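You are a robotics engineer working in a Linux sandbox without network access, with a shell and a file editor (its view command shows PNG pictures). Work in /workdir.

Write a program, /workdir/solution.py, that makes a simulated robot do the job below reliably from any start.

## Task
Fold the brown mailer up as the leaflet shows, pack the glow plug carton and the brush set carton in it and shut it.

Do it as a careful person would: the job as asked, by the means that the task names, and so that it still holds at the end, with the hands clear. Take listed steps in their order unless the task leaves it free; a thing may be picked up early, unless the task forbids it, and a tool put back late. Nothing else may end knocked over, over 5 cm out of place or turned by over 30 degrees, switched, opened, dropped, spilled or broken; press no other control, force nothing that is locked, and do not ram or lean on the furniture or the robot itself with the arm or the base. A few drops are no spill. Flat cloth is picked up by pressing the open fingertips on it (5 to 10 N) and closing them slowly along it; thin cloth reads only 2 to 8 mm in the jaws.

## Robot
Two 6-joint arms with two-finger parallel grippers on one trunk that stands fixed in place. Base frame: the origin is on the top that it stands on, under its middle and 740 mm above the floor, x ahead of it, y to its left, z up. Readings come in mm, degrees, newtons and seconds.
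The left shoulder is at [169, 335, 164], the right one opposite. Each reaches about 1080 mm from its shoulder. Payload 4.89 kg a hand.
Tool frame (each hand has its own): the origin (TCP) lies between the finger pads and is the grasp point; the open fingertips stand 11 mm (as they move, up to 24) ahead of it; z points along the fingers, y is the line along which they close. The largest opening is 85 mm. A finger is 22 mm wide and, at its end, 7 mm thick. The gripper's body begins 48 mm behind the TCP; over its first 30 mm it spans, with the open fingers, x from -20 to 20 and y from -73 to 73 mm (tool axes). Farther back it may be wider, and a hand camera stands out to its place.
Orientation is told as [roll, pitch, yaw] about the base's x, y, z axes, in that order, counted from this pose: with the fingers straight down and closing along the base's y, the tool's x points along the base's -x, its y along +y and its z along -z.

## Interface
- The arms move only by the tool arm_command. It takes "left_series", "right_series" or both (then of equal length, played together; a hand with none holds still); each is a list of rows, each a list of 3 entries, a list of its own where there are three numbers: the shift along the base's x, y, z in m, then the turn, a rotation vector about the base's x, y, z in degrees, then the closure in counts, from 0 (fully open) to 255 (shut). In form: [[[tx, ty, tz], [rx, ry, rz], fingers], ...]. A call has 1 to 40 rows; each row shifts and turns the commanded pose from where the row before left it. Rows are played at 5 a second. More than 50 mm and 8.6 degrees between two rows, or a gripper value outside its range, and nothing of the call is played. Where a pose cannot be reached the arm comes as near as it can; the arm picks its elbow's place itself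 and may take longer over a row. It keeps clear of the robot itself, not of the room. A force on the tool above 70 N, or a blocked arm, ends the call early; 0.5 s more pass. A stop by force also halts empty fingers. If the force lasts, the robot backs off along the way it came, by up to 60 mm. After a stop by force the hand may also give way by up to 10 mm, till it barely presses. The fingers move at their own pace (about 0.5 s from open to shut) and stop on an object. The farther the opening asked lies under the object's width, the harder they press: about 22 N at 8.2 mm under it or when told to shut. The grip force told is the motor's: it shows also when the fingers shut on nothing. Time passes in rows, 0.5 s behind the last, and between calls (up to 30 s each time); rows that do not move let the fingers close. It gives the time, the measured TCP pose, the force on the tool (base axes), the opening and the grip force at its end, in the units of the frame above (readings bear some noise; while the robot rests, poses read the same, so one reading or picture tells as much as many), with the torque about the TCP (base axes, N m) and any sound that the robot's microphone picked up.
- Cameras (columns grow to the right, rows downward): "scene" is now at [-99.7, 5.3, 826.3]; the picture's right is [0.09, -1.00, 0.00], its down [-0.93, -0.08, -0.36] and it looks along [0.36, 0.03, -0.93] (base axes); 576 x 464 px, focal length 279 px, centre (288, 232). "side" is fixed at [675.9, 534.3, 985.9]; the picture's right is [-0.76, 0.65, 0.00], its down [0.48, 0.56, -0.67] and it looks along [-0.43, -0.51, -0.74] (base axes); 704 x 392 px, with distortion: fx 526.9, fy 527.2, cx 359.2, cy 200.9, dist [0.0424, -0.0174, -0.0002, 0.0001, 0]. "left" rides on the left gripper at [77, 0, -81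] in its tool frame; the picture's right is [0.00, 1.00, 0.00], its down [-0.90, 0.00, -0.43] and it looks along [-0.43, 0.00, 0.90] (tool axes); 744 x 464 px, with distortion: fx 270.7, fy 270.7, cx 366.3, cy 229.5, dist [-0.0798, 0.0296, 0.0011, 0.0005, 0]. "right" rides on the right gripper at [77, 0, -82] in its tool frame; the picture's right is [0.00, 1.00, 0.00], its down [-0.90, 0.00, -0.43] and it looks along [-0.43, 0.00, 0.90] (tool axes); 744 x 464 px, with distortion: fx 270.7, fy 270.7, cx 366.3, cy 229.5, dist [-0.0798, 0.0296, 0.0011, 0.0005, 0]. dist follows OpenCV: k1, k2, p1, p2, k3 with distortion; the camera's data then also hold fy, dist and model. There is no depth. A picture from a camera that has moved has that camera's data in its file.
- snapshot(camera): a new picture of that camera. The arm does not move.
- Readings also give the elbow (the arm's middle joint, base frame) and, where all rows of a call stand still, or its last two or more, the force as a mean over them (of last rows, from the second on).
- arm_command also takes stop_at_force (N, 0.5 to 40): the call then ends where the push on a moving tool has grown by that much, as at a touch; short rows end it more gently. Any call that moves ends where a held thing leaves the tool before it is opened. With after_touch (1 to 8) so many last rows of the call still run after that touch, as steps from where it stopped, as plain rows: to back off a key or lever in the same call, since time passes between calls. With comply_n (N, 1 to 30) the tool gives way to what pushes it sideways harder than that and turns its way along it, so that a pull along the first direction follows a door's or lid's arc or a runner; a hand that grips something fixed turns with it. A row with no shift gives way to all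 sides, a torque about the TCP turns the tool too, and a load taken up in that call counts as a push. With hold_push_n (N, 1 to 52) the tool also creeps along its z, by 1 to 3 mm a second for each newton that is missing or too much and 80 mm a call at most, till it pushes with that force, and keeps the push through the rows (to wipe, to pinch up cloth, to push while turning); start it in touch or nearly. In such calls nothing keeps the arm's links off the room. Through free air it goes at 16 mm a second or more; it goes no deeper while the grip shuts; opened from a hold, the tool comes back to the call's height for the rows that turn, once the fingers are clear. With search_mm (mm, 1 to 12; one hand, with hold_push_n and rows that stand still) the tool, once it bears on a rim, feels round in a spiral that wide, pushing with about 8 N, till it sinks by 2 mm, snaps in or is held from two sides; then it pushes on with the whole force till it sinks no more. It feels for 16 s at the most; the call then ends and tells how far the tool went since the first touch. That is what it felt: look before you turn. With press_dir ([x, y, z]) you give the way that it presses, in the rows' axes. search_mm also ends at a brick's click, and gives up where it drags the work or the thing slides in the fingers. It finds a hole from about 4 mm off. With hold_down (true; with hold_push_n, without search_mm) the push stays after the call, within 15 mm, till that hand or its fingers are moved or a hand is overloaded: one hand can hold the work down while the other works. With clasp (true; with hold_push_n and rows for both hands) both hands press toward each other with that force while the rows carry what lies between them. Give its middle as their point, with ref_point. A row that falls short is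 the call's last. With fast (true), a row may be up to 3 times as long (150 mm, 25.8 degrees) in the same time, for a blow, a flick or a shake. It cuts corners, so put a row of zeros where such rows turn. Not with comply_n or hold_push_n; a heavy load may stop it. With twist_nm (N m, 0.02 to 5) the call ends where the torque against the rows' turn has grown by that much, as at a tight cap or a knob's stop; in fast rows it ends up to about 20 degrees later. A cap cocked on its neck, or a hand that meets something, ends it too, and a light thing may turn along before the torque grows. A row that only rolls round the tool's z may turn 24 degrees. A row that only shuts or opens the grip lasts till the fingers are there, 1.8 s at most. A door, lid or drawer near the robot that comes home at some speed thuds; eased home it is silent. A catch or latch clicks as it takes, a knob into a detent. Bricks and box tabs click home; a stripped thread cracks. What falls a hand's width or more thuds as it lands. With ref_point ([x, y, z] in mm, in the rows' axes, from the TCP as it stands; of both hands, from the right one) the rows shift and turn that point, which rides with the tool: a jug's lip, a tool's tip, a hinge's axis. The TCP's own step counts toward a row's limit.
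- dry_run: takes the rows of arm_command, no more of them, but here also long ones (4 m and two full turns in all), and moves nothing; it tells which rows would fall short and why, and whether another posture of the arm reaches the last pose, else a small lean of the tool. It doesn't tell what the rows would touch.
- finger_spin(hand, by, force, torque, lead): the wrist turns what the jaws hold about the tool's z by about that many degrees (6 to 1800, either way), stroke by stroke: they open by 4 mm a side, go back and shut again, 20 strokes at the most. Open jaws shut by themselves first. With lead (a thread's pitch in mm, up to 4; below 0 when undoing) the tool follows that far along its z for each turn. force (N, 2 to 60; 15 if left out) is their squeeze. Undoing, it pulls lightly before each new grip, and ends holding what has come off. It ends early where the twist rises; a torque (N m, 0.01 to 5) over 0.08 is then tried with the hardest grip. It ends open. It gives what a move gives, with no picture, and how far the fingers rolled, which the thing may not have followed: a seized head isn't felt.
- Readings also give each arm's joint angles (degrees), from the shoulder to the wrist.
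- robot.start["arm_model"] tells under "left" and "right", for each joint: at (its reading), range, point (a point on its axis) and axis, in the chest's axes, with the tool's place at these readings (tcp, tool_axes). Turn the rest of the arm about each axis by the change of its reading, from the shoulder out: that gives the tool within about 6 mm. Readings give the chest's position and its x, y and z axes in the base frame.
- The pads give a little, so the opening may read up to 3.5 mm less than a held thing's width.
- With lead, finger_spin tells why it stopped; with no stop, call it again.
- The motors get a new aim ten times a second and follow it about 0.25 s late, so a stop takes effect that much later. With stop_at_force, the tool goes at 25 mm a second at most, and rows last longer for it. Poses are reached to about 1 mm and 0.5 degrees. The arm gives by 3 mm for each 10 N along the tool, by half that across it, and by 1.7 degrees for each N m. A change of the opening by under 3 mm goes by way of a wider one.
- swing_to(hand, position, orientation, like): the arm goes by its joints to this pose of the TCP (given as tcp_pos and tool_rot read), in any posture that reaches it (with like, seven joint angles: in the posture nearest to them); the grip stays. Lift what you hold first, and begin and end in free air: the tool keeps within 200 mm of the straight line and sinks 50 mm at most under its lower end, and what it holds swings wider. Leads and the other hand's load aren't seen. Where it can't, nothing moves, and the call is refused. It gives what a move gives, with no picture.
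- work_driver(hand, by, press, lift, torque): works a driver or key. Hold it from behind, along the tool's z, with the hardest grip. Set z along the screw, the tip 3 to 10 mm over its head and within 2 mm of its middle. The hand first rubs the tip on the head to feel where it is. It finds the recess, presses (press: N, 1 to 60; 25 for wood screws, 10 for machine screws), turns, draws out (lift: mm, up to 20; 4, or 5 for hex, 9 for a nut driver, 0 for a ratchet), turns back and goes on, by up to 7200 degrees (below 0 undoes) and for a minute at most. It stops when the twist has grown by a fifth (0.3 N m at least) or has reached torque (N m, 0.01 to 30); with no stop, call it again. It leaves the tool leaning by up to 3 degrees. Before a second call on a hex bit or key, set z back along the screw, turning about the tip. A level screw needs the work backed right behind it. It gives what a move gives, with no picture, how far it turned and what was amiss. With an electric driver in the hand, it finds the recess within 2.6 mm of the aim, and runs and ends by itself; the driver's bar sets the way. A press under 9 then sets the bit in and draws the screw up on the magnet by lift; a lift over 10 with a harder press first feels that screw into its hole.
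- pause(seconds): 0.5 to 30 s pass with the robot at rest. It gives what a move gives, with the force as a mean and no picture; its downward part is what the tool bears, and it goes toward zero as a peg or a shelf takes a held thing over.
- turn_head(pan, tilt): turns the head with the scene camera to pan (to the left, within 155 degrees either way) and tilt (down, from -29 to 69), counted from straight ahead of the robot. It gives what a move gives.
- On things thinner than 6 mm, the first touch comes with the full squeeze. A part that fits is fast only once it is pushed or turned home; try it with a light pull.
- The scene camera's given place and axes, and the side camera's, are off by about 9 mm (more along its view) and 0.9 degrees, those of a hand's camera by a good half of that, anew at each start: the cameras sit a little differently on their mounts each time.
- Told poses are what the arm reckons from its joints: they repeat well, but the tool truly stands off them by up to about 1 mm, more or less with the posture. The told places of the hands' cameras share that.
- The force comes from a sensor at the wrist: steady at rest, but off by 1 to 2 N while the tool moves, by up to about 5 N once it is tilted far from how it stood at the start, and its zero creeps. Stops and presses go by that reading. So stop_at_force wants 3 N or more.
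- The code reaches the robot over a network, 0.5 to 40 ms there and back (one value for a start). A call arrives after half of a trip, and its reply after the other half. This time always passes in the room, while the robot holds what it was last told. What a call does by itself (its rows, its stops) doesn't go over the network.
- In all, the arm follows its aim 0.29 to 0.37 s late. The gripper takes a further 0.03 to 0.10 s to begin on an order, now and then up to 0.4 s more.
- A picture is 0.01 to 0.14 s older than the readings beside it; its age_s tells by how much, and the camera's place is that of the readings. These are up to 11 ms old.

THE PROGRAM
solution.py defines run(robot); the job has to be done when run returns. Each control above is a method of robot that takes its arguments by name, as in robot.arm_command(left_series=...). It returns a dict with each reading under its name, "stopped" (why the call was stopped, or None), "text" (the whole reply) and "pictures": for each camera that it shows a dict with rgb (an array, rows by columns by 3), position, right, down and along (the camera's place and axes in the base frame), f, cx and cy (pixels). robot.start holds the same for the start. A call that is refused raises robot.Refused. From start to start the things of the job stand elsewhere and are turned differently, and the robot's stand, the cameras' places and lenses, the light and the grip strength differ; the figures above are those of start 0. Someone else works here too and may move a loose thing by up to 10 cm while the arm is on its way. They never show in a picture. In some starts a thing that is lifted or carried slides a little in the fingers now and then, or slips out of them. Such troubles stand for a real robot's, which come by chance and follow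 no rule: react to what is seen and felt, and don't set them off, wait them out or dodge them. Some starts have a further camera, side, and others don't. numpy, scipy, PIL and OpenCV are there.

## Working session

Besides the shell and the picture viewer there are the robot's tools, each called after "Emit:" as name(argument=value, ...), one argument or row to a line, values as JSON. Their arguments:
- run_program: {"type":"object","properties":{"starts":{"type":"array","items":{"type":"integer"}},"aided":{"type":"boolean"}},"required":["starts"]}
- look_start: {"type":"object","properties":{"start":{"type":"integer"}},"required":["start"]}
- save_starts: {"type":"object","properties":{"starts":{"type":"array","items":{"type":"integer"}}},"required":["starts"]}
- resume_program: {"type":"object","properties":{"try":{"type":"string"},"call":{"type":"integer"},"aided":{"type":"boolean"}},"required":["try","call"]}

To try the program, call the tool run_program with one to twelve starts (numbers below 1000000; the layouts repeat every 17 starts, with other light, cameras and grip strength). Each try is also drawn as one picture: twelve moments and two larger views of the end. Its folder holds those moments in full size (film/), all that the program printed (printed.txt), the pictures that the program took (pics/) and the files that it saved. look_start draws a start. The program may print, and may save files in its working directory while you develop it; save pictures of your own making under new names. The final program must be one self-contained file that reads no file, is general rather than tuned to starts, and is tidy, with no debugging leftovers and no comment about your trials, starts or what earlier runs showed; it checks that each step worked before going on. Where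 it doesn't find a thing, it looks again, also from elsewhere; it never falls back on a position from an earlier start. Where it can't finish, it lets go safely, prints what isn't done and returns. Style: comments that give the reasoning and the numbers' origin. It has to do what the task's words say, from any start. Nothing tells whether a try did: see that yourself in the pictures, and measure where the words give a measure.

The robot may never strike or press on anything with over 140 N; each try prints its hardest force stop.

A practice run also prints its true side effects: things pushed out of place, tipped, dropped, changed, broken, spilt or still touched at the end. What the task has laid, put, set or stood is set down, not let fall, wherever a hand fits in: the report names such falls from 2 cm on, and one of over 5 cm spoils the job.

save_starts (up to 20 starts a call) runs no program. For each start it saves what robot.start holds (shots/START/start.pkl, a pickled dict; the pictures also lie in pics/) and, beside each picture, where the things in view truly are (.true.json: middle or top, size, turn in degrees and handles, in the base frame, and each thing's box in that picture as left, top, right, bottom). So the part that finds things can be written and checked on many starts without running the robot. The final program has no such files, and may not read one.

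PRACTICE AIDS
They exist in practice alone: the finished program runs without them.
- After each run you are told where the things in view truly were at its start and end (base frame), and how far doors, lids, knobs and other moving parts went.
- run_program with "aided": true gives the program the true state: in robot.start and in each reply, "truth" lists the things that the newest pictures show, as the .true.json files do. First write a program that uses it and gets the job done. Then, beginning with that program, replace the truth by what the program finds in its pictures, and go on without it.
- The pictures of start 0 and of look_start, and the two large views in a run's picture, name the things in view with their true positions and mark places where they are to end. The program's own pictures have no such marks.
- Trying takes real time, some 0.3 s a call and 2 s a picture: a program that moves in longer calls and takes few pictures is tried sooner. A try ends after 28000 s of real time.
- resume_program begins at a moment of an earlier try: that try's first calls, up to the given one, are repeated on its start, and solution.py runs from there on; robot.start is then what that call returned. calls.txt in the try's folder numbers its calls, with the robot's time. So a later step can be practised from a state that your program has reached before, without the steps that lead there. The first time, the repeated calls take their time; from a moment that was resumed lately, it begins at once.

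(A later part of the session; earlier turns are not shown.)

```bash
cd /workdir; sed -n 1,330p src/f_job.py
```

```text
# ---------------------------------------------------------------- the job

RAISED, SQUARE = 13, 83
# From the hands' rest, a half-hidden carton is placed up to this many mm wrong.
FAR_DOUBT = 40
# The TCP's heights for crossing over the work; the open lid's tuck reaches up to 210.
HEIGHTS = 275, 350, 440


class Job:
    def __init__(self, robot):
        self.robot, self.hands = robot, Hands(robot)
        self.frame = self.planner = self.trying = self.holder = None
        self.folds, self.errors = dict.fromkeys(FOLDS, 0), np.zeros(18)
        self.cartons, self.packed = {}, []
        self.unlifted, self.locked, self.sweeps = set(ENDS), set(), dict.fromkeys(FOLDS, 0)

    # ------------------------------------------------------------ looking

    def view(self, camera):
        picture = self.robot.snapshot(camera=camera)['pictures'][camera]
        links = [posture(hand, self.hands.pose(hand)).links for hand in HANDS] + [MAST]
        links = [np.concatenate([part[i][0] if i < 2 else part[i] for part in links]) for i in range(3)]
        return View(camera, picture, links, self.errors.reshape(3, 6)[CAMERAS.index(camera)])

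    def views_from_above(self):
        views = []
        for hand in HANDS:
            self.travel(hand, second_view(hand, self.frame.world((60, 0, 0))), (310, 380))
            views.append(self.view(hand))
            self.retire(hand)
        return views

    def spot_cartons(self, views, doubt=0):
        """Note the places of the cartons that these pictures show, unless they are within doubt of the known ones."""
        for carton in CARTONS:
            place = None if carton in self.packed else carton_in(views, carton, self.planner.room.inside > -15)
            if place is not None and (carton not in self.cartons or norm((place - self.cartons[carton])[:2]) >= doubt):
                self.cartons[carton] = place

    def seek(self, carton):
        """If a carton's place is not known, look with all cameras, swinging the arms aside in turn till it shows."""
        if carton in self.cartons:
            return self.cartons[carton]
        for i in range(4):
            for hand in sorted(HANDS, key=lambda hand: self.hands.pose(hand).tcp[2]):
                self.retire(hand, idle_poses(hand)[i])
            self.spot_cartons([self.view(camera) for camera in CAMERAS], FAR_DOUBT)
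            if carton in self.cartons:
                break
        self.retire_both()
        if carton not in self.cartons:
            self.spot_cartons(self.views_from_above(), FAR_DOUBT)
        if carton not in self.cartons:
            raise Trouble(f'the {carton.name} was not found')
        return self.cartons[carton]

    def mailer_in(self, views):
        """A locked side holds its own creases and the two walls."""
        held = [name for s in self.locked for name in ('front', 'back', *((name, s) for name in EARS + FLAP))]
        return mailer_in(views, self.frame.place, self.folds, self.errors, [name for name in FOLDS if name not in held])

    def look(self):
        """Bring both hands to rest and find the mailer's place and folds anew."""
        self.retire_both()
        views = [self.view(camera) for camera in CAMERAS]
        found = self.mailer_in(views)
        if not found:
            views += self.views_from_above()
            found = self.mailer_in(views)
        self.robot.keep(views, self.folds, self.frame, found, mailer_in.stats)  # dev
        if not found:
            raise Trouble('the mailer cannot be made out')
        # A flat panel's outline hardly changes with a few degrees, and over the table's edge it shows none,
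        # so an untouched crease counts as flat.
        self.frame = Frame(*found[0])
        self.folds = {name: a if self.folds[name] or abs(a) > RAISED else 0 for name, a in found[1].items()}
        self.folds.update({name: 0 for end in self.unlifted for name in ENDS[end]})
        self.spot_cartons(views, FAR_DOUBT)
        self.arrange()

    def confirm(self, hand):
        """Just before this hand comes down on the mailer: make sure that it still lies where it did."""
        found = self.mailer_in([self.view('scene'), self.view(OTHER[hand])])
        if found and effort(self.frame.place, found[0]) > 9:
            raise Trouble('the mailer has been moved')

    def footprint(self, carton):
        return filled(Frame(*self.cartons[carton]).world(carton_corners(carton)))

    def blank(self):
        """The part of the plan that the mailer covers."""
        return np.any([filled(self.frame.world(corners(name) @ rotation.T + shift))
                       for name, (rotation, shift) in placed(self.folds).items()], 0)

    def arrange(self, handled=None):
        """Tell the planner what is in the way: of the mailer, or else of the carton that is handled."""
        self.planner.room.arrange([self.footprint(carton) for carton in self.cartons if carton != handled],
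                                  handled and self.blank())

    def survey(self):
        """If the work cannot be made out, look again with the head turned a little."""
        for pan in (0, 12, -12):
            self.robot.turn_head(pan=pan, tilt=69)
            try:
                return self.measure()
            except Trouble as trouble:
                print('Looking again:', trouble)
        raise Trouble('the mailer and the cartons could not all be found')

    def measure(self):
        """Find the table, the things on it and the cameras' errors."""
        hands, self.cartons, self.errors = self.hands, {}, np.zeros(18)
        views = [self.view('scene')]
        for hand in HANDS:
            here = hands.pose(hand)
            hands.move(hand, here._replace(tcp=vec(*here.tcp[:2], 380)))
        for hand in sorted(HANDS, key=lambda hand: -SIGN[hand] * hands.pose(hand).tcp[1]):
            hands.move(hand, raised(rest_pose(hand), 50), rest_pose(hand))
        views += [self.view(camera) for camera in CAMERAS]
        room = Room(views)
        self.frame, self.planner = Frame(*blank_in(views, room.inside > 0)), Planner(room)
        self.spot_cartons(views)
        room.furnish(views, np.any([self.blank(), *map(self.footprint, self.cartons)], 0))
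        views += self.views_from_above()
        before, after = (mailer_near([view], self.frame.place, {}, 48, 8) for view in (views[1], self.view('scene')))
        if effort(before, after) > 15:
            raise Trouble('the mailer was moved between the pictures')
        place, self.errors = calibrated(views, self.frame.place)
        self.frame = Frame(*place)
        self.robot.keep(views, self.folds, self.frame, (place, self.folds), calibrated.n)  # dev
        self.spot_cartons(views)
        for carton in CARTONS:
            self.seek(carton)
        room.furnish(views[:4], np.any([self.blank(), *map(self.footprint, self.cartons)], 0))

    # ------------------------------------------------------------ getting about

    def route(self, hand, pose, heights=HEIGHTS, laden=False):
        """Take the best route that the robot's own check passes; whether the hand got there."""
        hands = self.hands
        hands.settle(hand)
        points = self.frame.world(card_points(self.folds, 18))
        routes = self.planner.routes(hand, hands.pose(hand), pose, hands.pose(OTHER[hand]), points[points[:, 2] > 12], heights, laden)
        way = next((way for way in routes if hands.can(hand, *way)), None)
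        if way:
            hands.move(hand, *way)
        return norm(hands.pose(hand).tcp - pose.tcp) < 6

    def travel(self, hand, pose, heights=HEIGHTS, laden=False):
        """If the other arm bars all routes and holds nothing, it is swung aside."""
        other = OTHER[hand]
        for aside in [None] + idle_poses(other)[2:] * (other != self.holder):
            if (aside is None or self.route(other, aside)) and self.route(hand, pose, heights, laden):
                return
        raise Trouble(f'the {hand} arm finds no way to where it should go')

    def retire(self, hand, pose=None):
        pose = pose or rest_pose(hand)
        if norm(self.hands.pose(hand).tcp - pose.tcp) > 10:
            self.travel(hand, pose)

    def retire_both(self):
        """The hand that is nearer the other's side goes first."""
        for hand in 2 * sorted(HANDS, key=lambda hand: SIGN[hand] * self.hands.pose(hand).tcp[1]):
            with contextlib.suppress(Trouble):
                self.retire(hand)

    @contextlib.contextmanager
    def holding(self, hand, pose, force, draw=0 * UP):
        """Press the work down, drawing it sideways with the force `draw` only: the table's friction
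        is a third of the load. The arm gives 1 mm for 3 N, so it goes on pressing while the other works."""
        hands = self.hands
        self.travel(hand, withdrawn(pose, 100))
        self.confirm(hand)
        free = hands.weigh(hand, withdrawn(pose, 15))
        hands.move(hand, *[raised(pose, z) for z in steps(4, -2, 1.5)])
        for share in (0.5, 0.8, 1, 1):
            surplus = hands.force(hand) - free - share * (force * UP - draw)
            hands.weigh(hand, hands.aim[hand]._replace(tcp=hands.aim[hand].tcp + np.clip(surplus / (4, 4, 3.2), -4, 4)), step=1.5)
        if (hands.force(hand) - free)[2] < force / 2:
            raise Trouble('the holding hand met nothing')
        self.holder = hand
        yield
        self.retire(OTHER[hand])
        self.holder = None
        hands.move(hand, withdrawn(hands.pose(hand), 100))

    def clear_hands(self):
        """After a mishap: put down what is still held, open the fingers and draw them back from the work."""
        hands, self.holder = self.hands, None
        for hand in sorted(HANDS, key=lambda hand: abs(hands.force(hand)[2])):
            hands.settle(hand)
            if any(self.holds(hand, carton) for carton in CARTONS):
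                hands.feel(hand, raised(hands.aim[hand], 25 - hands.aim[hand].tcp[2]), 8)
            pose = hands.pose(hand)
            if pose.tcp[2] < 240:
                pose = pose._replace(w=np.clip(hands.width(hand) + 12, 30, 85) if hands.width(hand) > 1 else 0)
                aside = [pose._replace(tcp=pose.tcp + 40 * (heading(a) + UP)) for a in range(0, 360, 45)]
                aside.sort(key=lambda out: -self.planner.free_margin(hand, [out], hands.pose(OTHER[hand]))[0] if self.planner else 0)
                ways = [withdrawn(pose, by) for by in (90, 60, 30)] + aside
                out = next((out for out in ways if hands.can(hand, blend(pose, out, 1.3))), withdrawn(pose, 15))
                with contextlib.suppress(Trouble):
                    hands.move(hand, pose, out, step=20)
        if self.planner:
            self.retire_both()

    def prepare(self, step, then=None):
        """Slide the mailer to a fit place for the step, if need be. Returns the way to do it."""
        for enough in (ENOUGH, 4, 1, -3):
            step = step._replace(folds=dict(self.folds))
            way = self.planner.ways(step, self.frame)[0]
            if way.margin >= enough:
                break
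            panel, handle = ('front', front_handle_needs) if self.folds['front'] > RAISED else ('tuck', tuck_handle_needs)
            slide = slope(panel, self.folds) > RAISED and self.planner.slide(handle, step, then, self.frame)
            if not slide:
                break
            self.trying = (handle, *slide[0][1:])
            self.slide(panel, *slide)
            self.look()
        print(step.needs.__name__, way, self.frame.place)  # dev
        self.trying = (step.needs, *way[1:])
        if way.margin < -3:
            raise Trouble('no place was found where the arms can do the next step')
        return way.hand, self.frame.side(way.s), way.option

    def pinch(self, hand, way):
        """Close on a panel. Returns by how much the fingers were held off, which later poses must add."""
        hands = self.hands
        self.travel(hand, way[0])
        if not self.holder:
            self.confirm(hand)
        hands.move(hand, *way[1:], way[-1], step=20)
        self.check_pinch(hand)
        return hands.pose(hand).tcp - way[-1].tcp

    def check_pinch(self, hand):
        if not 1.5 < self.hands.width(hand) < 9:
            raise Trouble('the fingers did not close on the card')

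    def release(self, hand):
        free = self.hands.aim[hand]._replace(w=30)
        self.hands.move(hand, free, free, withdrawn(free, 70), step=25)

    def slide(self, panel, grip, places):
        hands, hand = self.hands, grip.hand
        print('slide', grip, np.array(places).round().tolist())  # dev

        def way(place):
            return catch_way(Frame(*place, grip.s), panel, self.folds, *grip.option)
        lift = max(0, self.pinch(hand, way(places[0]))[2])
        path = [place for a, b in zip(places, places[1:]) for place in between(a, b, int(effort(a, b) / 22) + 2)[1:]]
        hands.move(hand, *[raised(way(place)[-1], lift + 1) for place in (places[0], *path)], step=30)
        hands.move(hand, raised(way(places[-1])[-1], lift))
        self.release(hand)
        self.frame = Frame(*places[-1])

    # ------------------------------------------------------------ the cartons

    def reach(self, hand, idle, poses):
        """Bring the hand to the first of these low poses, if it can go through them all."""
        try:
            self.retire(OTHER[hand], idle)
            self.travel(hand, poses[0], (150, 90, 275, 350))
        except Trouble:
            return False
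        return self.hands.can(hand, *poses[1:])

    def holds(self, hand, carton):
        return self.hands.opening[hand] == 0 and abs(self.hands.width(hand) - carton.size[1] + 1) < 5

    def grasp(self, carton, grasp):
        """From just above the carton: look whether it is still there, go down and close on it."""
        hands, hand, before = self.hands, grasp.hand, self.cartons.pop(carton)
        place = carton_in([self.view(hand)], carton, norm(PLAN - before * (1, 1, 0)) < 70)
        print('hover', before, place)  # dev
        if place is None:
            return False
        place[2] = before[2] + wrap(2 * (place[2] - before[2])) / 2
        self.cartons[carton] = place
        if effort(before, place) > 40:
            return False
        pose = carton_grasp(Frame(*place), carton, grasp.cam, grasp.lean)
        hands.move(hand, raised(pose, 30))
        if not hands.feel(hand, pose, 8):
            hands.grip(hand, 0)
            if self.holds(hand, carton):
                return True
        hands.move(hand, hands.aim[hand]._replace(w=pose.w), raised(pose, 45))
        return False

    def pick(self, carton, suits):
        """Close on the carton with a grasp that suits, first shoving it to where that can be done."""
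        for _ in range(6):
            place = self.seek(carton)
            self.arrange(carton)
            grasps, worth = self.planner.grasps(carton, place[None])
            fit = (grasps[i] for i in np.argsort(-worth[:, 0]) if worth[i, 0] > 0 and suits(grasps[i]))
            for grasp in itertools.islice(fit, 3):
                pose = carton_grasp(Frame(*place), carton, grasp.cam, grasp.lean)
                print('grasp', carton.name, place, grasp.hand, grasp.idle.tcp, grasp[2:], worth.max())  # dev
                if self.reach(grasp.hand, grasp.idle, [raised(pose, 45), pose]):
                    if self.grasp(carton, grasp):
                        return grasp
                    break
            else:
                hand, _, poses = next((nudge for nudge in self.planner.nudges(carton, place)[:5] if self.reach(*nudge)), (None,) * 3)
                if not hand:
                    break
                print('nudge', carton.name, place, hand, poses[2].tcp - poses[1].tcp)  # dev
                del self.cartons[carton]
                self.hands.move(hand, *poses[1:], step=15)
        raise Trouble(f'the {carton.name} could not be picked up')

    @contextlib.contextmanager
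    def carrying(self, carton, grasp):
        """Lift the carton; if anything then goes wrong while it is in the hand, put it back."""
        origin = self.cartons.pop(carton)
        try:
            self.hands.move(grasp.hand, raised(self.hands.aim[grasp.hand], 30))
            self.check_load(grasp.hand, carton)
            yield
        except Trouble:
            if self.holds(grasp.hand, carton):
                self.set_down(carton, grasp, origin)
            raise

    def check_load(self, hand, carton):
        if not self.holds(hand, carton):
```

```bash
cd /workdir; sed -n 330,640p src/f_job.py
```

```text
        if not self.holds(hand, carton):
            raise Trouble(f'the {carton.name} slipped out of the fingers')

    def set_down(self, carton, grasp, spot):
        """It may have slid in the fingers, so the last part goes by touch."""
        hands, hand = self.hands, grasp.hand
        down = carton_grasp(Frame(*spot), carton, grasp.cam, grasp.lean, shut=True)
        self.travel(hand, raised(down, 30), (0, 130, 275), laden=True)
        self.check_load(hand, carton)
        hands.feel(hand, raised(down, 0.5), 8)
        hands.grip(hand, carton.size[1] + 24)
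        hands.move(hand, raised(hands.pose(hand), 45))
        self.cartons[carton] = spot

    def handy(self, carton, suits=lambda grasp: True):
        """Whether upright fingers can pick the carton up, with a grasp that suits."""
        place = self.seek(carton)
        self.arrange(carton)
        grasps, worth = self.planner.grasps(carton, place[None], (0,))
        return any(value >= 10 and suits(grasp) for grasp, value in zip(grasps, worth[:, 0]))

    def park(self, carton):
        """Put a carton out of the mailer's way, where it is easily picked up again."""
        grasp = self.pick(carton, lambda grasp: self.planner.parking(carton, grasp) is not None)
        with self.carrying(carton, grasp):
            self.set_down(carton, grasp, self.planner.parking(carton, grasp))

    def next_parking(self):
        """Park a carton that needs it; False if neither does."""
        for carton in CARTONS:
            if aloofness(self.seek(carton)) < 0 or not self.handy(carton):
                self.park(carton)
                return True
        self.arrange()
        return False

    # ------------------------------------------------------------ the walls

    def lift_edge(self, panel, needs, then=None, top=80):
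        """Press a fingertip's side against the card's edge and take it up by friction."""
        hands, length = self.hands, EDGE[panel]
        hand, f, (y, cam) = self.prepare(Step(needs, None), then)
        first = max(0, slope(panel, self.folds) - 2)

        def at(u, a=first):
            return edge_pose(f, panel, y, cam, u, a)
        outward = at(1).tcp - at(0).tcp
        with self.holding(OTHER[hand], edge_hold(f, panel, y), 35, 5.5 * outward * vec(1, 1, 0)):
            self.travel(hand, raised(at(length + 8), 100))
            free = hands.weigh(hand, raised(at(length + 8), 12))
            hands.move(hand, raised(at(length + 8), 3), step=5)
            if (hands.weigh(hand, at(length + 8), step=1.5) - free)[2] > 4:
                raise Trouble(f'the fingers came down on the {panel} instead of beside it')
            u = length - 1.5
            for _ in range(7):
                push = (hands.weigh(hand, at(u), step=5) - free) @ outward
                if push > 10:
                    break
                u -= min((12.5 - push) / 2.8, 3)
            else:
                raise Trouble(f'the edge of the {panel} was not felt')
            u += (push - 13) / 2.8
            self.unlifted.discard(panel)
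            hands.move(hand, *[at(u - 1.5 * a / top, 0.96 * a) for a in (3, 7, 12, 18, *steps(25, top, 7.5)) if a > first])
            hands.wait(2)
            hands.move(hand, at(length + 8, top - 12), at(length + 20, 48), raised(at(length + 20, 48), 40), step=20)
            self.folds[panel] = 38

    def sweep(self, hand, there, back):
        self.travel(hand, there[0])
        self.hands.move(hand, there[1])
        self.hands.move(hand, *there[2:], step=25)
        self.hands.wait(DWELL)
        self.hands.move(hand, *back, step=30)

    def square_front(self, then):
        hand, f, (holding_cam, cam) = self.prepare(Step(front_needs, None), then)
        with self.holding(OTHER[hand], corner_hold(f, holding_cam), 32):
            self.sweep(hand, *front_sweep(f, cam))
            self.folds.update({'front': STANDING['front'], ('front ear', 1): -32, ('front ear', -1): -32})

    def square_back(self):
        """The tuck is the handle by which lid and back wall are drawn up, till a finger can get behind them."""
        hands = self.hands
        hand, f, (y, cam) = self.prepare(Step(back_needs, None), Step(side_needs, STANDING))
        with self.holding(OTHER[hand], flap_hold(f, y), 32):
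            if self.folds['back'] < 48:
                way = catch_way(f, 'tuck', self.folds, 0, cam)
                r = 24 + 1.5 - self.pinch(hand, way) @ tool_axes(way[-1].cam, way[-1].lean)[:, 2]
                first = self.folds['back'] + 0.6 * self.folds['lid']
                hands.move(hand, *[carry_pose(f, a, cam, r) for a in steps(first, 115, 7.5)])
                hands.wait(3)
                hands.move(hand, *[carry_pose(f, a, cam, r) for a in steps(107, 64, 9)])
                self.release(hand)
                self.folds.update(back=57, lid=0, tuck=STANDING['tuck'])
            self.sweep(hand, *back_sweep(f, cam))
            self.sweeps['back'] += 1
            self.folds.update({'back': STANDING['back'], ('back ear', 1): -34, ('back ear', -1): -34})

    def first_edge(self):
        """The flat blank has no handle yet: it is shoved until one of its two ends can be lifted."""
        edges = [Step(needs, dict(self.folds)) for needs in (front_edge_needs, tuck_edge_needs)]
        for _ in range(5):
            front, tuck = (self.planner.ways(step, self.frame)[0].margin for step in edges)
            pushes = self.planner.pushes(self.frame, edges)[:5] if max(tuck, front) < ENOUGH else []
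            hand, way = next(((hand, way) for hand, way in pushes if self.reach(hand, None, way)), (None, None))
            if not hand:
                break
            print('push', hand, self.frame.local(way[2].tcp), way[3].tcp - way[2].tcp)  # dev
            self.confirm(hand)
            self.hands.move(hand, *way[1:], step=12)
            self.look()
        self.lift_edge(*(('tuck', tuck_edge_needs) if tuck >= min(front, ENOUGH) else ('front', front_edge_needs)))

    def next_wall(self):
        """Do what the front and back walls still lack; False if they stand."""
        front, tuck = slope('front', self.folds), slope('tuck', self.folds)
        # The back wall yields a little when its ears are folded, and at 80 degrees they stand too high for
        # the side walls to close over them. So it should be fully square; after several sweeps less will do.
        if self.folds['back'] >= max(SQUARE, 93 - 3 * self.sweeps['back']):
            return False
        if max(front, tuck) <= RAISED:
            self.first_edge()
        elif front <= RAISED:
            self.lift_edge('front', front_edge_needs, Step(front_needs, {**self.folds, 'front': 38}))
        elif front < SQUARE and self.folds['back'] < 30:
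            self.square_front(Step(tuck_edge_needs if tuck <= RAISED else back_needs, {**self.folds, 'front': 88}))
        elif tuck <= RAISED:
            self.lift_edge('tuck', tuck_edge_needs, Step(back_needs, {**self.folds, 'tuck': 38}))
        else:
            self.square_back()
        return True

    def persist(self, advance, tries):
        """Go on with a stage until it has nothing left to do, looking after every move."""
        for _ in range(tries):
            self.trying = None
            try:
                if not advance():
                    return
                self.planner.barred = []
            except Trouble as trouble:
                print('Trying again:', trouble)
                self.planner.barred.append(self.trying)
                self.clear_hands()
            self.look()
        raise Trouble('too many attempts failed')

    # ------------------------------------------------------------ the sides

    def next_side(self):
        """Fold a side's ears, wall and wing while the other hand clamps the front wall; False if both are done."""
        hands = self.hands
        # A wing that was folded twice is square enough, unless the pictures show it far off.
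        sides = tuple(s for s in (1, -1) if s not in self.locked
                      or self.folds['wing', s] < (SQUARE, SQUARE, 75, -np.inf)[self.sweeps['wing', s]])
        if not sides:
            return False
        hand, f, _ = self.prepare(Step(side_needs, None, sides))
        holder, way = OTHER[hand], clamp_way(f)
        self.travel(holder, way[0])
        self.confirm(holder)
        hands.move(holder, *way[1:], step=25)
        hands.grip(holder, 0)
        self.check_pinch(holder)
        self.holder = holder
        hands.move(holder, clamp_pose(f, 8), clamp_pose(f, -2), step=4)
        if f.s not in self.locked:
            for ear in EARS:
                if self.folds[ear, f.s] < SQUARE and not self.half_rolled(f.s):
                    self.sweep(hand, *ear_sweep(f, ear, self.folds[ear, f.s]))
                self.folds[ear, f.s] = 90
            self.roll(hand, f)
            self.folds['back'] = STANDING['back']
        self.sweep(hand, *wing_sweep(f, self.folds['back'], self.folds['wing', f.s]))
        self.folds['wing', f.s] = 86
        self.sweeps['wing', f.s] += 1
        self.retire(hand)
        self.holder = None
        hands.move(holder, clamp_pose(f, 8), *way[::-1], step=25)
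        return True

    def half_rolled(self, s):
        return self.folds['outer', s] > 25 and self.folds['top', s] + self.folds['inner', s] > 45

    def roll(self, hand, f):
        """Roll the side wall over the ears till its two tabs click into the base."""
        hands, holder = self.hands, OTHER[hand]
        enter, rise, tip, home = roll_way(f)
        if self.half_rolled(f.s):
            way = reroll_way(f, self.folds['outer', f.s])
            self.travel(hand, way[0])
            hands.move(hand, *way[1:], *tip[-2:], step=10)
        else:
            hands.move(holder, clamp_pose(f, 8), clamp_pose(f, 8, 0, 8), step=4, swing=2)
            self.travel(hand, enter[0])
            hands.move(hand, *enter[1:], step=20)
            hands.move(holder, clamp_pose(f, 8), clamp_pose(f, -4), step=4, swing=2)
            hands.move(hand, *rise, step=20)
            hands.move(hand, *tip, step=10)
        self.folds.update({(name, f.s): a for name, a in zip(FLAP, SPRUNG_BACK)})
        hands.heard = ''
        hands.move(hand, *home[:3], step=10, swing=5)
        hands.move(hand, *home[3:], step=1.5)
        for z, step in ((12, 4), (6, 2), (1, 2)):
            hands.move(hand, lock_pose(f, z, 0), step=step)
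        print('clicks', hands.heard.count('click'))  # dev
        hands.move(hand, lock_pose(f, 16, 0), lock_pose(f, 16, 30), lock_pose(f, 45, 30, 15), lock_pose(f, 100, 30, 6))
        if hands.heard.count('click') < 2:
            raise Trouble('the side wall did not click home')
        self.folds.update({(name, f.s): 90 for name in FLAP})
        self.locked.add(f.s)

    # ------------------------------------------------------------ packing and shutting

    def open_lid(self):
        """Bend the lid back and the tuck forward, out of the packing hand's way; False if they stand so."""
        hands = self.hands
        if self.folds['lid'] < -12 and self.folds['tuck'] > 40:
            return False
        hand, f, (y,) = self.prepare(Step(open_needs, None), Step(shut_needs, {**self.folds, **OPEN}))
        with self.holding(OTHER[hand], rim_hold(f), 22):
            self.pinch(hand, catch_way(f, 'tuck', self.folds, y))
            there, back = opening_way(f, self.folds, y)
            hands.move(hand, *there, step=15)
            hands.wait(DWELL)
            hands.move(hand, *back, step=15)
            self.release(hand)
            self.folds.update(OPEN)
        return True

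    def next_packing(self):
        """Lay a carton in the box, the larger one first; False if both are in."""
        hands, f = self.hands, self.frame
        carton = next((carton for carton in CARTONS if carton not in self.packed), None)
        if not carton:
            return False
        if (abs(f.local(self.seek(carton))[:2]) < (45, 75)).all():
            self.packed.append(carton)
            del self.cartons[carton]
            return True

        def best_pose(grasp):
            poses = [pack_pose(f, carton, cam) for cam in (90, -90)]
            margins = [self.planner.free_margin(grasp.hand, [pose, raised(pose, 95)], grasp.idle)[0] for pose in poses]
            return poses[np.argmax(margins)] if max(margins) > 0 else None
        if not self.handy(carton, best_pose):
            self.park(carton)
            return True
        grasp = self.pick(carton, lambda grasp: grasp.lean == 0 and best_pose(grasp))
        hand, pose = grasp.hand, best_pose(grasp)
        over, loose = raised(pose, 90), carton.size[1] + 7
        with self.carrying(carton, grasp):
            self.travel(hand, over._replace(tcp=over.tcp - 45 * f.axes[:, 0]), (over.tcp[2], 275), laden=True)
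            self.check_load(hand, carton)
            self.confirm(hand)
            hands.move(hand, over, raised(pose, 45), step=20)
            # Down till the carton lies on something or the knuckles meet the walls, 12 mm short of the floor.
            hands.feel(hand, raised(pose, CARD), 5)
            self.check_load(hand, carton)
        hands.grip(hand, loose)
        hands.move(hand, over._replace(w=loose), step=20)
        if not in_box(self.view(hand), f, carton):
            raise Trouble(f'the {carton.name} is not seen in the box')
        print('in box', in_box.share)  # dev
        self.packed.append(carton)
        return True

    def shut_lid(self):
        """Guide the tuck in behind the front wall and press the lid home; False if it stays shut."""
        hands = self.hands
        if self.folds['lid'] + self.folds['back'] >= 173:
            return False
        hand, f, _ = self.prepare(Step(shut_needs, None))
        guiding, pressing = shutting_way(f, self.folds)
        with self.holding(OTHER[hand], rim_hold(f), 22):
            self.travel(hand, guiding[0])
            hands.move(hand, *guiding[1:], step=10)
            if hands.width(hand) > guiding[-1].w + 5:
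                self.folds.update(lid=30, tuck=65)
                raise Trouble('the tuck got stuck between the fingers')
            hands.move(hand, *pressing, step=10)
            hands.wait(DWELL)
            hands.move(hand, raised(pressing[-1], 45), step=8)
            self.folds.update(back=90, lid=90, tuck=90)
        return True


def run(robot):
    job = Job(robot)
    stages = [('clearing the cartons out of the way', job.next_parking, 7),
              ('raising the front and back walls', job.next_wall, 14),
              ('folding the sides', job.next_side, 10),
              ('opening the lid', job.open_lid, 4),
              ('packing the cartons', job.next_packing, 8),
              ('shutting the lid', job.shut_lid, 5)]
    try:
        job.survey()
        while stages:
            job.persist(*stages[0][1:])
            stages.pop(0)
        print('The mailer is folded, packed and shut.')
    except (Trouble, robot.Refused) as trouble:
        job.clear_hands()
        print(f'Stopped because {trouble}. Not done: {", ".join(stage[0] for stage in stages)}.')
```

```bash
cd /workdir; cat dev/lg.py; cat dev/dbg.py; ls runs/091_start209 | head -50; python3 dev/lg.py 091 209 493 560
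```

```text
"""lg.py RUN START FROM TO [width]: the log between two call numbers, without dry runs that pass and plain pictures"""
import sys,re
run,start,a,b=sys.argv[1:5]; w=int(sys.argv[5]) if len(sys.argv)>5 else 170; n=0; last=''; rep=0
for l in open(f'/workdir/runs/{run}_start{start}/log.txt'):
    l=re.sub(r' (\| )?hardest press of base.*','',l.rstrip()); l=l.replace('np.float64','').replace('the force on the tool ','')
    m=re.match(r'#(\d+) (\S+)',l)
    if m: n=int(m[1])
    if not int(a)<=n<=int(b): continue
    if m and m[2]=='dry_run':
        if l.endswith('ok'): continue
        why=re.search(r'\((row.*?);',l); why=why[1] if why else l[-60:]
        if last=='dry': rep+=1; continue
        print(f'#{n} dry: {why}'); last='dry'; continue
    if m and (m[2] in ('saved','left','right') or (m[2]=='scene' and len(sys.argv)<7)): continue
    if rep: print(f'   (+{rep} dry runs)'); rep=0
    last=''; print(l[:w])
"""development harness: loads src/*.py into one namespace and adds logging / truth"""
import glob,re,time
for _f in sorted(glob.glob('/workdir/src/*.py')): exec(compile(open(_f).read(),_f,'exec'))
np.set_printoptions(precision=1,suppress=True,linewidth=200)
TN={'front wall':'front','back wall':'back','lid':'lid','tuck flap':'tuck'}
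for _n,_s in (('left',1),('right',-1)):
    for _a,_b in (('front ear','front ear'),('back ear','back ear'),('lid wing','wing'),('outer wall','outer'),('wall top','top'),('inner wall','inner')): TN[_n+' '+_a]=(_b,_s)
def short(n): return n if isinstance(n,str) else ''.join(w[0] for w in n[0].split())+'+-'[n[1]<0]
def extra(text): return ' | '.join(l for l in text.split('\n') if not l.startswith(('time','left_','right_','chest','head pan','left joint','right joint','truth','stops so')))[:170]
class Spy:
    def __init__(s,robot):
        s.robot=robot; s.start=robot.start; s.Refused=robot.Refused; s.n=0; s.log=open('log.txt','w'); s.truth={}; s.f=Frame(0,0,0); s.folds={}; s.take(robot.start); s.show=False; s.hands=None
    def take(s,r):
        s.new={}
        for t in r.get('truth',[]) or []:
            n=t['name'].replace('brown mailer ',''); s.truth[n]=t
            if n in TN: s.folds[TN[n]]=s.new[TN[n]]=t['now']
            if n=='brown mailer': s.f=Frame(*t['centre'][:2],t['yaw']+90); s.new['pose']=t
    def say(s,line,show=False):
        print(line,file=s.log,flush=True)
        if show or s.show: __import__('builtins').print(line[:200])
    def arm_command(s,**kw):
        r=s.robot.arm_command(**kw); s.n+=1; ex=extra(r['text']).replace('; the commanded pose is now the measured one','')
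        for h in HANDS:
            if h+'_series' in kw:
                H=Hands.__new__(Hands); H.reading=r; H.opening={h:0}; F=s.f.side(1)
                s.say(f"#{s.n} {r['time']:.0f}s {h[0]}{len(kw[h+'_series'])} tip{F.local(H.fingertips(h))} F{H.force(h)@F.axes} w{H.width(h)} oF{H.force(OTHER[h])@F.axes} el{r[h+'_joint angles'][3]:.0f} j7 {r[h+'_joint angles'][6]:.0f} {ex}",bool(ex) and 'left the tool' not in ex and 'as much as was asked' not in ex)
        return r
    def snapshot(s,camera):
        r=s.robot.snapshot(camera=camera); s.n+=1; s.take(r); t=s.new.pop('pose',None)
        s.say(f"#{s.n} {camera} "+' '.join(f'{short(k)}={v:.0f}' for k,v in s.new.items() if abs(v)>1.5)+(f" at{t['centre']} {t['yaw']+90:.0f} tilt{t['tilt']}" if t else ''),s.loud)
        return r
    loud=False; busy=False
    def keep(s,views,folds,frame,found,stats):
        import pickle
        cart={k:(*t['centre'],t['yaw']) for k,t in s.truth.items() if 'carton' in k and 'goal' not in k}
        pickle.dump(dict(views=[(v.name,v.picture,v.links) for v in views],errors=[v.error for v in views],folds=dict(s.folds),place=s.f.place,belief=(dict(folds),frame.place),cartons=cart,found=found),open(f'look{s.n:03d}.pkl','wb'))
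        if not found: return s.say(f'#{s.n} LOST {stats}',True)
        p,fo=found
        if not s.truth: s.f=Frame(*p)
        s.say(f"#{s.n} look "+' '.join(f"{short(k)}={v:.0f}"+(f"/{s.folds[k]:.0f}" if abs(s.folds.get(k,v)-v)>3 else '') for k,v in fo.items() if abs(v)>6 or abs(s.folds.get(k,0))>6)+f' at{p.round()} err{s.f.local(p*(1,1,0))[:2]} {wrap(p[2]-s.f.angle):.1f}',s.chatty)
    chatty=False
    def __getattr__(s,name):
        def call(**kw):
            r=getattr(s.robot,name)(**kw); s.n+=1; s.say(f"#{s.n} {name} "+(r["text"][-150:] if "would fall" in r["text"] else "ok") if name=="dry_run" else f"#{s.n} {name} {kw}"); return r
        return call

def quiet(robot):
    import builtins
    globals()['print']=lambda *a,**k: builtins.print(*a,**k) if 'file' in k or robot.busy else robot.say(' '.join(map(str,a)),str(a[0]).startswith(('Trying again','TROUBLE','Stopped','The mailer')))

def rows_of(last,path):
    rows=[]
    for pose in path:
        change = tool_axes(pose.cam, pose.lean) @ tool_axes(last.cam, last.lean).T
        rows.append([((pose.tcp - last.tcp) / 1000).tolist(), Rotation.from_matrix(change).as_rotvec(degrees=True).tolist(), int(round(255 * (1 - pose.w / 85.2)))])
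        last=pose
    return rows

def save(j,robot,name,show=True):
    import pickle,copy
    d={k:v for k,v in j.__dict__.items() if k not in ('robot','hands')}|{'aim':j.hands.aim,'opening':j.hands.opening}
    d['planner']=copy.copy(j.planner); room=d['planner'].room=copy.copy(j.planner.room); room.free=room.arranged=room.flat=None; d['planner'].shapes={}
    import gzip
    pickle.dump(d,gzip.open(f'state_{name}.pkl','wb',1)); robot.say(f'#{robot.n} saved {name}',show)
def restore_plain(x):
    g=globals()
    if isinstance(x,dict):
        d={restore_plain(k):restore_plain(v) for k,v in x.items() if k!='@'}
        if '@' not in x: return d
        o=g[x['@']].__new__(g[x['@']]); o.__dict__.update(d); return o
    if type(x) is tuple and x and isinstance(x[0],str) and x[0].startswith('@'): return g[x[1]] if x[0]=='@f' else g[x[0][1:]](*x[1:])
    if type(x) in (list,tuple): return type(x)(restore_plain(v) for v in x)
    return x
def restore(j,path):
    import pickle,gzip
    try: d=pickle.load(gzip.open(path,'rb'))
    except OSError: d=pickle.load(open(path,'rb'))
    d=restore_plain(d); j.hands.aim=d.pop('aim'); j.hands.opening=d.pop('opening'); j.__dict__.update(d); j.sweeps.update({('wing',s):n for s,n in d.get('wing_folds',{}).items()}); j.planner.room.arranged=None; j.arrange()

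def dev_run(robot,state=None,first=0,n0=0):
    """the program's own run(), logged; with state: from that saved state and stage on"""
    robot=Spy(robot); quiet(robot); robot.n=n0; t0=time.time()
    look,persist,survey=Job.look,Job.persist,Job.survey
    def look2(j): look(j); save(j,robot,robot.n,False)
    count=[0]
    def persist2(j,advance,tries):
        count[0]+=1
        if count[0]>first: persist(j,advance,tries); robot.say(f'#{robot.n} {advance.__name__} done {time.time()-t0:.0f}s',advance.__name__ in ('next_wall','next_side','shut_lid'))
    def survey2(j):
        if state: restore(j,state)
        else: survey(j); save(j,robot,robot.n,False)
    Job.look,Job.persist,Job.survey=look2,persist2,survey2
    run(robot)
calls.txt
film
film.png
log.txt
look020.pkl
look060.pkl
look082.pkl
look113.pkl
look141.pkl
look154.pkl
look179.pkl
look209.pkl
look242.pkl
look255.pkl
look283.pkl
look315.pkl
look361.pkl
look374.pkl
look420.pkl
look445.pkl
look467.pkl
look493.pkl
look520.pkl
look531.pkl
look542.pkl
look545.pkl
look548.pkl
pics
printed.txt
solution.py
state_113.pkl
state_141.pkl
state_154.pkl
state_179.pkl
state_20.pkl
state_209.pkl
state_242.pkl
state_255.pkl
state_283.pkl
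state_315.pkl
state_361.pkl
state_374.pkl
state_420.pkl
state_445.pkl
state_467.pkl
state_493.pkl
state_520.pkl
state_531.pkl
state_542.pkl
state_545.pkl
#493 look front=90 back=86 lid=-26 tuck=64 fe+=80 be+=90 w+=88 o+=89 t+=88 i+=90 fe-=85 be-=85 w-=86 o-=89 t-=85 i-=90 at[ 263. -106.  -25.] err[0. 0.] 0.0
#493 next_packing done 1875s
shut_needs Way(margin=(25.0), hand='right', s=-1, option=()) [ 262.6 -106.   -24.6]
#495 937s l26 tip[  5.3 121.2 163.8] F[0.1 0.7 1. ] w0.0 oF[-1.   1.4 -1. ] el118 j7 -81
#498 940s l5 tip[ 5.4 99.1 81.9] F[0.5 0.3 1. ] w0.0 oF[-1.2  1.5 -0.8] el124 j7 -78
#499 942s l5 tip[ 5.2 95.3 66.7] F[-0.7  0.5  3.7] w0.0 oF[-0.9  1.2 -0.7] el124 j7 -77
#500 943s l5 tip[ 5.3 95.2 66.4] F[-2.7  0.9 11. ] w0.0 oF[-1.1  1.4 -1. ] el124 j7 -77
#501 945s l5 tip[ 5.3 95.2 66.2] F[ 0.5 -0.4 15.3] w0.0 oF[-1.3  1.3 -0.8] el125 j7 -77
#502 946s l5 tip[ 5.3 94.4 66.1] F[-2.9  1.1 21.8] w0.0 oF[-1.2  1.2 -0.8] el125 j7 -77
#503 948s l4 tip[ 5.4 95.  66.2] F[-2.2  0.5 23.8] w0.0 oF[-1.1  1.5 -1.3] el125 j7 -77
#505 952s r18 tip[112.7   0.3 239.6] F[-0.2  2.  -1. ] w50.0 oF[-2.5  0.4 24.1] el106 j7 -57
#506 958s r28 tip[-22.9   0.7 100. ] F[0.9 0.2 2.5] w40.7 oF[0.4 1.2 3.5] el136 j7 -16 stopped in row 28 (right hand): the held thing left the tool
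#507 959s l1 tip[ 5.5 95.3 66.8] F[0.2 0.8 2.8] w0.0 oF[ 1.7 -1.6  1.5] el125 j7 -77 stopped in row 1 (right hand): the held thing left the tool
#508 960s r3 tip[-25.6   0.6  98.3] F[ 5.4 -7.1 31.7] w42.9 oF[-0.3  0.7  2. ] el136 j7 -16
#509 962s r9 tip[-36.1   3.4  96.8] F[-1.3 -0.3  3.2] w38.5 oF[0.5 0.4 1. ] el136 j7 -11 stopped in row 8 (right hand): passed its limit at 79 N (the readings are from af
Trying again: the right arm was stopped: stopped in row 8 (right hand): passed its limit at 79 N (the readings are from after the stop); the commanded pose is now the mea
#511 964s l6 tip[  5.  120.  153.1] F[0.3 0.5 0.7] w0.0 oF[-1.  -0.2  3.2] el120 j7 -81
#513 967s r6 tip[-63.    2.5 182.9] F[ 1.7 -1.4 -0.2] w51.1 oF[-0.1  0.2  0.9] el126 j7 -7
#515 973s l27 tip[-45.7 429.6 319.3] F[ 2.2 -1.4  0.2] w0.0 oF[ 0.9 -0.9 -0.3] el99 j7 24
#517 978s r21 tip[ 208.3 -122.7  319.3] F[-0.9  1.3 -1.6] w0.0 oF[ 1.8 -1.   0.6] el99 j7 24
#520 look front=84 back=90 lid=35 tuck=63 fe+=83 be+=90 w+=88 o+=89 t+=88 i+=90 fe-=85 be-=85 w-=86 o-=90 t-=83 i-=90 at[ 255. -101.  -26.] err[0. 0.] 0.0
slide Way(margin=(25.0), hand='left', s=1, option=(26,)) [[255.0, -101.0, -26.0], [288.0, -54.0, -10.0]]
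#522 987s l28 tip[-64.3  25.9  90.3] F[-1.   0.6  2.9] w38.1 oF[-0.9  1.6 -1.4] el122 j7 -57
Trying again: the mailer has been moved
#526 990s l6 tip[-73.4  26.  180.7] F[-0.3  0.7  1.2] w50.0 oF[-0.4  1.9 -1.3] el115 j7 -57
#528 996s l26 tip[-43.2 427.8 319.9] F[ 2.  -1.2  0.5] w0.0 oF[-0.8  1.5 -1.5] el99 j7 24
#531 look front=83 back=90 lid=36 tuck=63 fe+=82 be+=90 w+=88 o+=89 t+=88 i+=90 fe-=85 be-=85 w-=85 o-=89 t-=81 i-=90 at[ 276. -111.  -28.] err[0. 0.] 0.0
slide Way(margin=(15.0), hand='left', s=-1, option=(26,)) [[276.0, -111.0, -28.0], [288.0, -54.0, -10.0]]
#533 1003s l16 tip[-64.7 -26.7  89.4] F[-1.6 -0.5  3.3] w38.1 oF[-0.6  1.2 -1.6] el114 j7 124
Trying again: the mailer has been moved
#537 1006s l6 tip[-76.1 -26.6 180.1] F[-0.2  0.7  0.9] w50.0 oF[-0.7  1.2 -1.4] el108 j7 125
#539 1010s l14 tip[-81.2 425.7 320.5] F[ 2.3 -1.3  0.2] w0.0 oF[-0.7  1.8 -1.2] el99 j7 24
#542 look front=83 back=91 lid=34 tuck=64 fe+=78 be+=90 w+=88 o+=90 t+=88 i+=90 fe-=85 be-=85 w-=84 o-=90 t-=79 i-=90 at[ 296. -119.  -25.] err[0. 0.] 0.0
shut_needs Way(margin=(-10.0), hand='left', s=1, option=()) [ 296.5 -119.1  -25.4]
Trying again: no place was found where the arms can do the next step
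#545 look front=84 back=91 lid=35 tuck=64 fe+=78 be+=90 w+=88 o+=90 t+=88 i+=90 fe-=85 be-=85 w-=78 o-=90 t-=77 i-=90 at[ 297. -119.  -26.] err[0. 0.] 0.0
shut_needs Way(margin=(-15.0), hand='right', s=1, option=()) [ 296.5 -119.4  -25.5]
Trying again: no place was found where the arms can do the next step
#548 look front=84 back=91 lid=35 tuck=64 fe+=78 be+=90 w+=88 o+=90 t+=88 i+=90 fe-=85 be-=86 w-=76 o-=90 t-=75 i-=90 at[ 297. -119.  -26.] err[0. 0.] 0.0
Stopped because too many attempts failed. Not done: shutting the lid.
```

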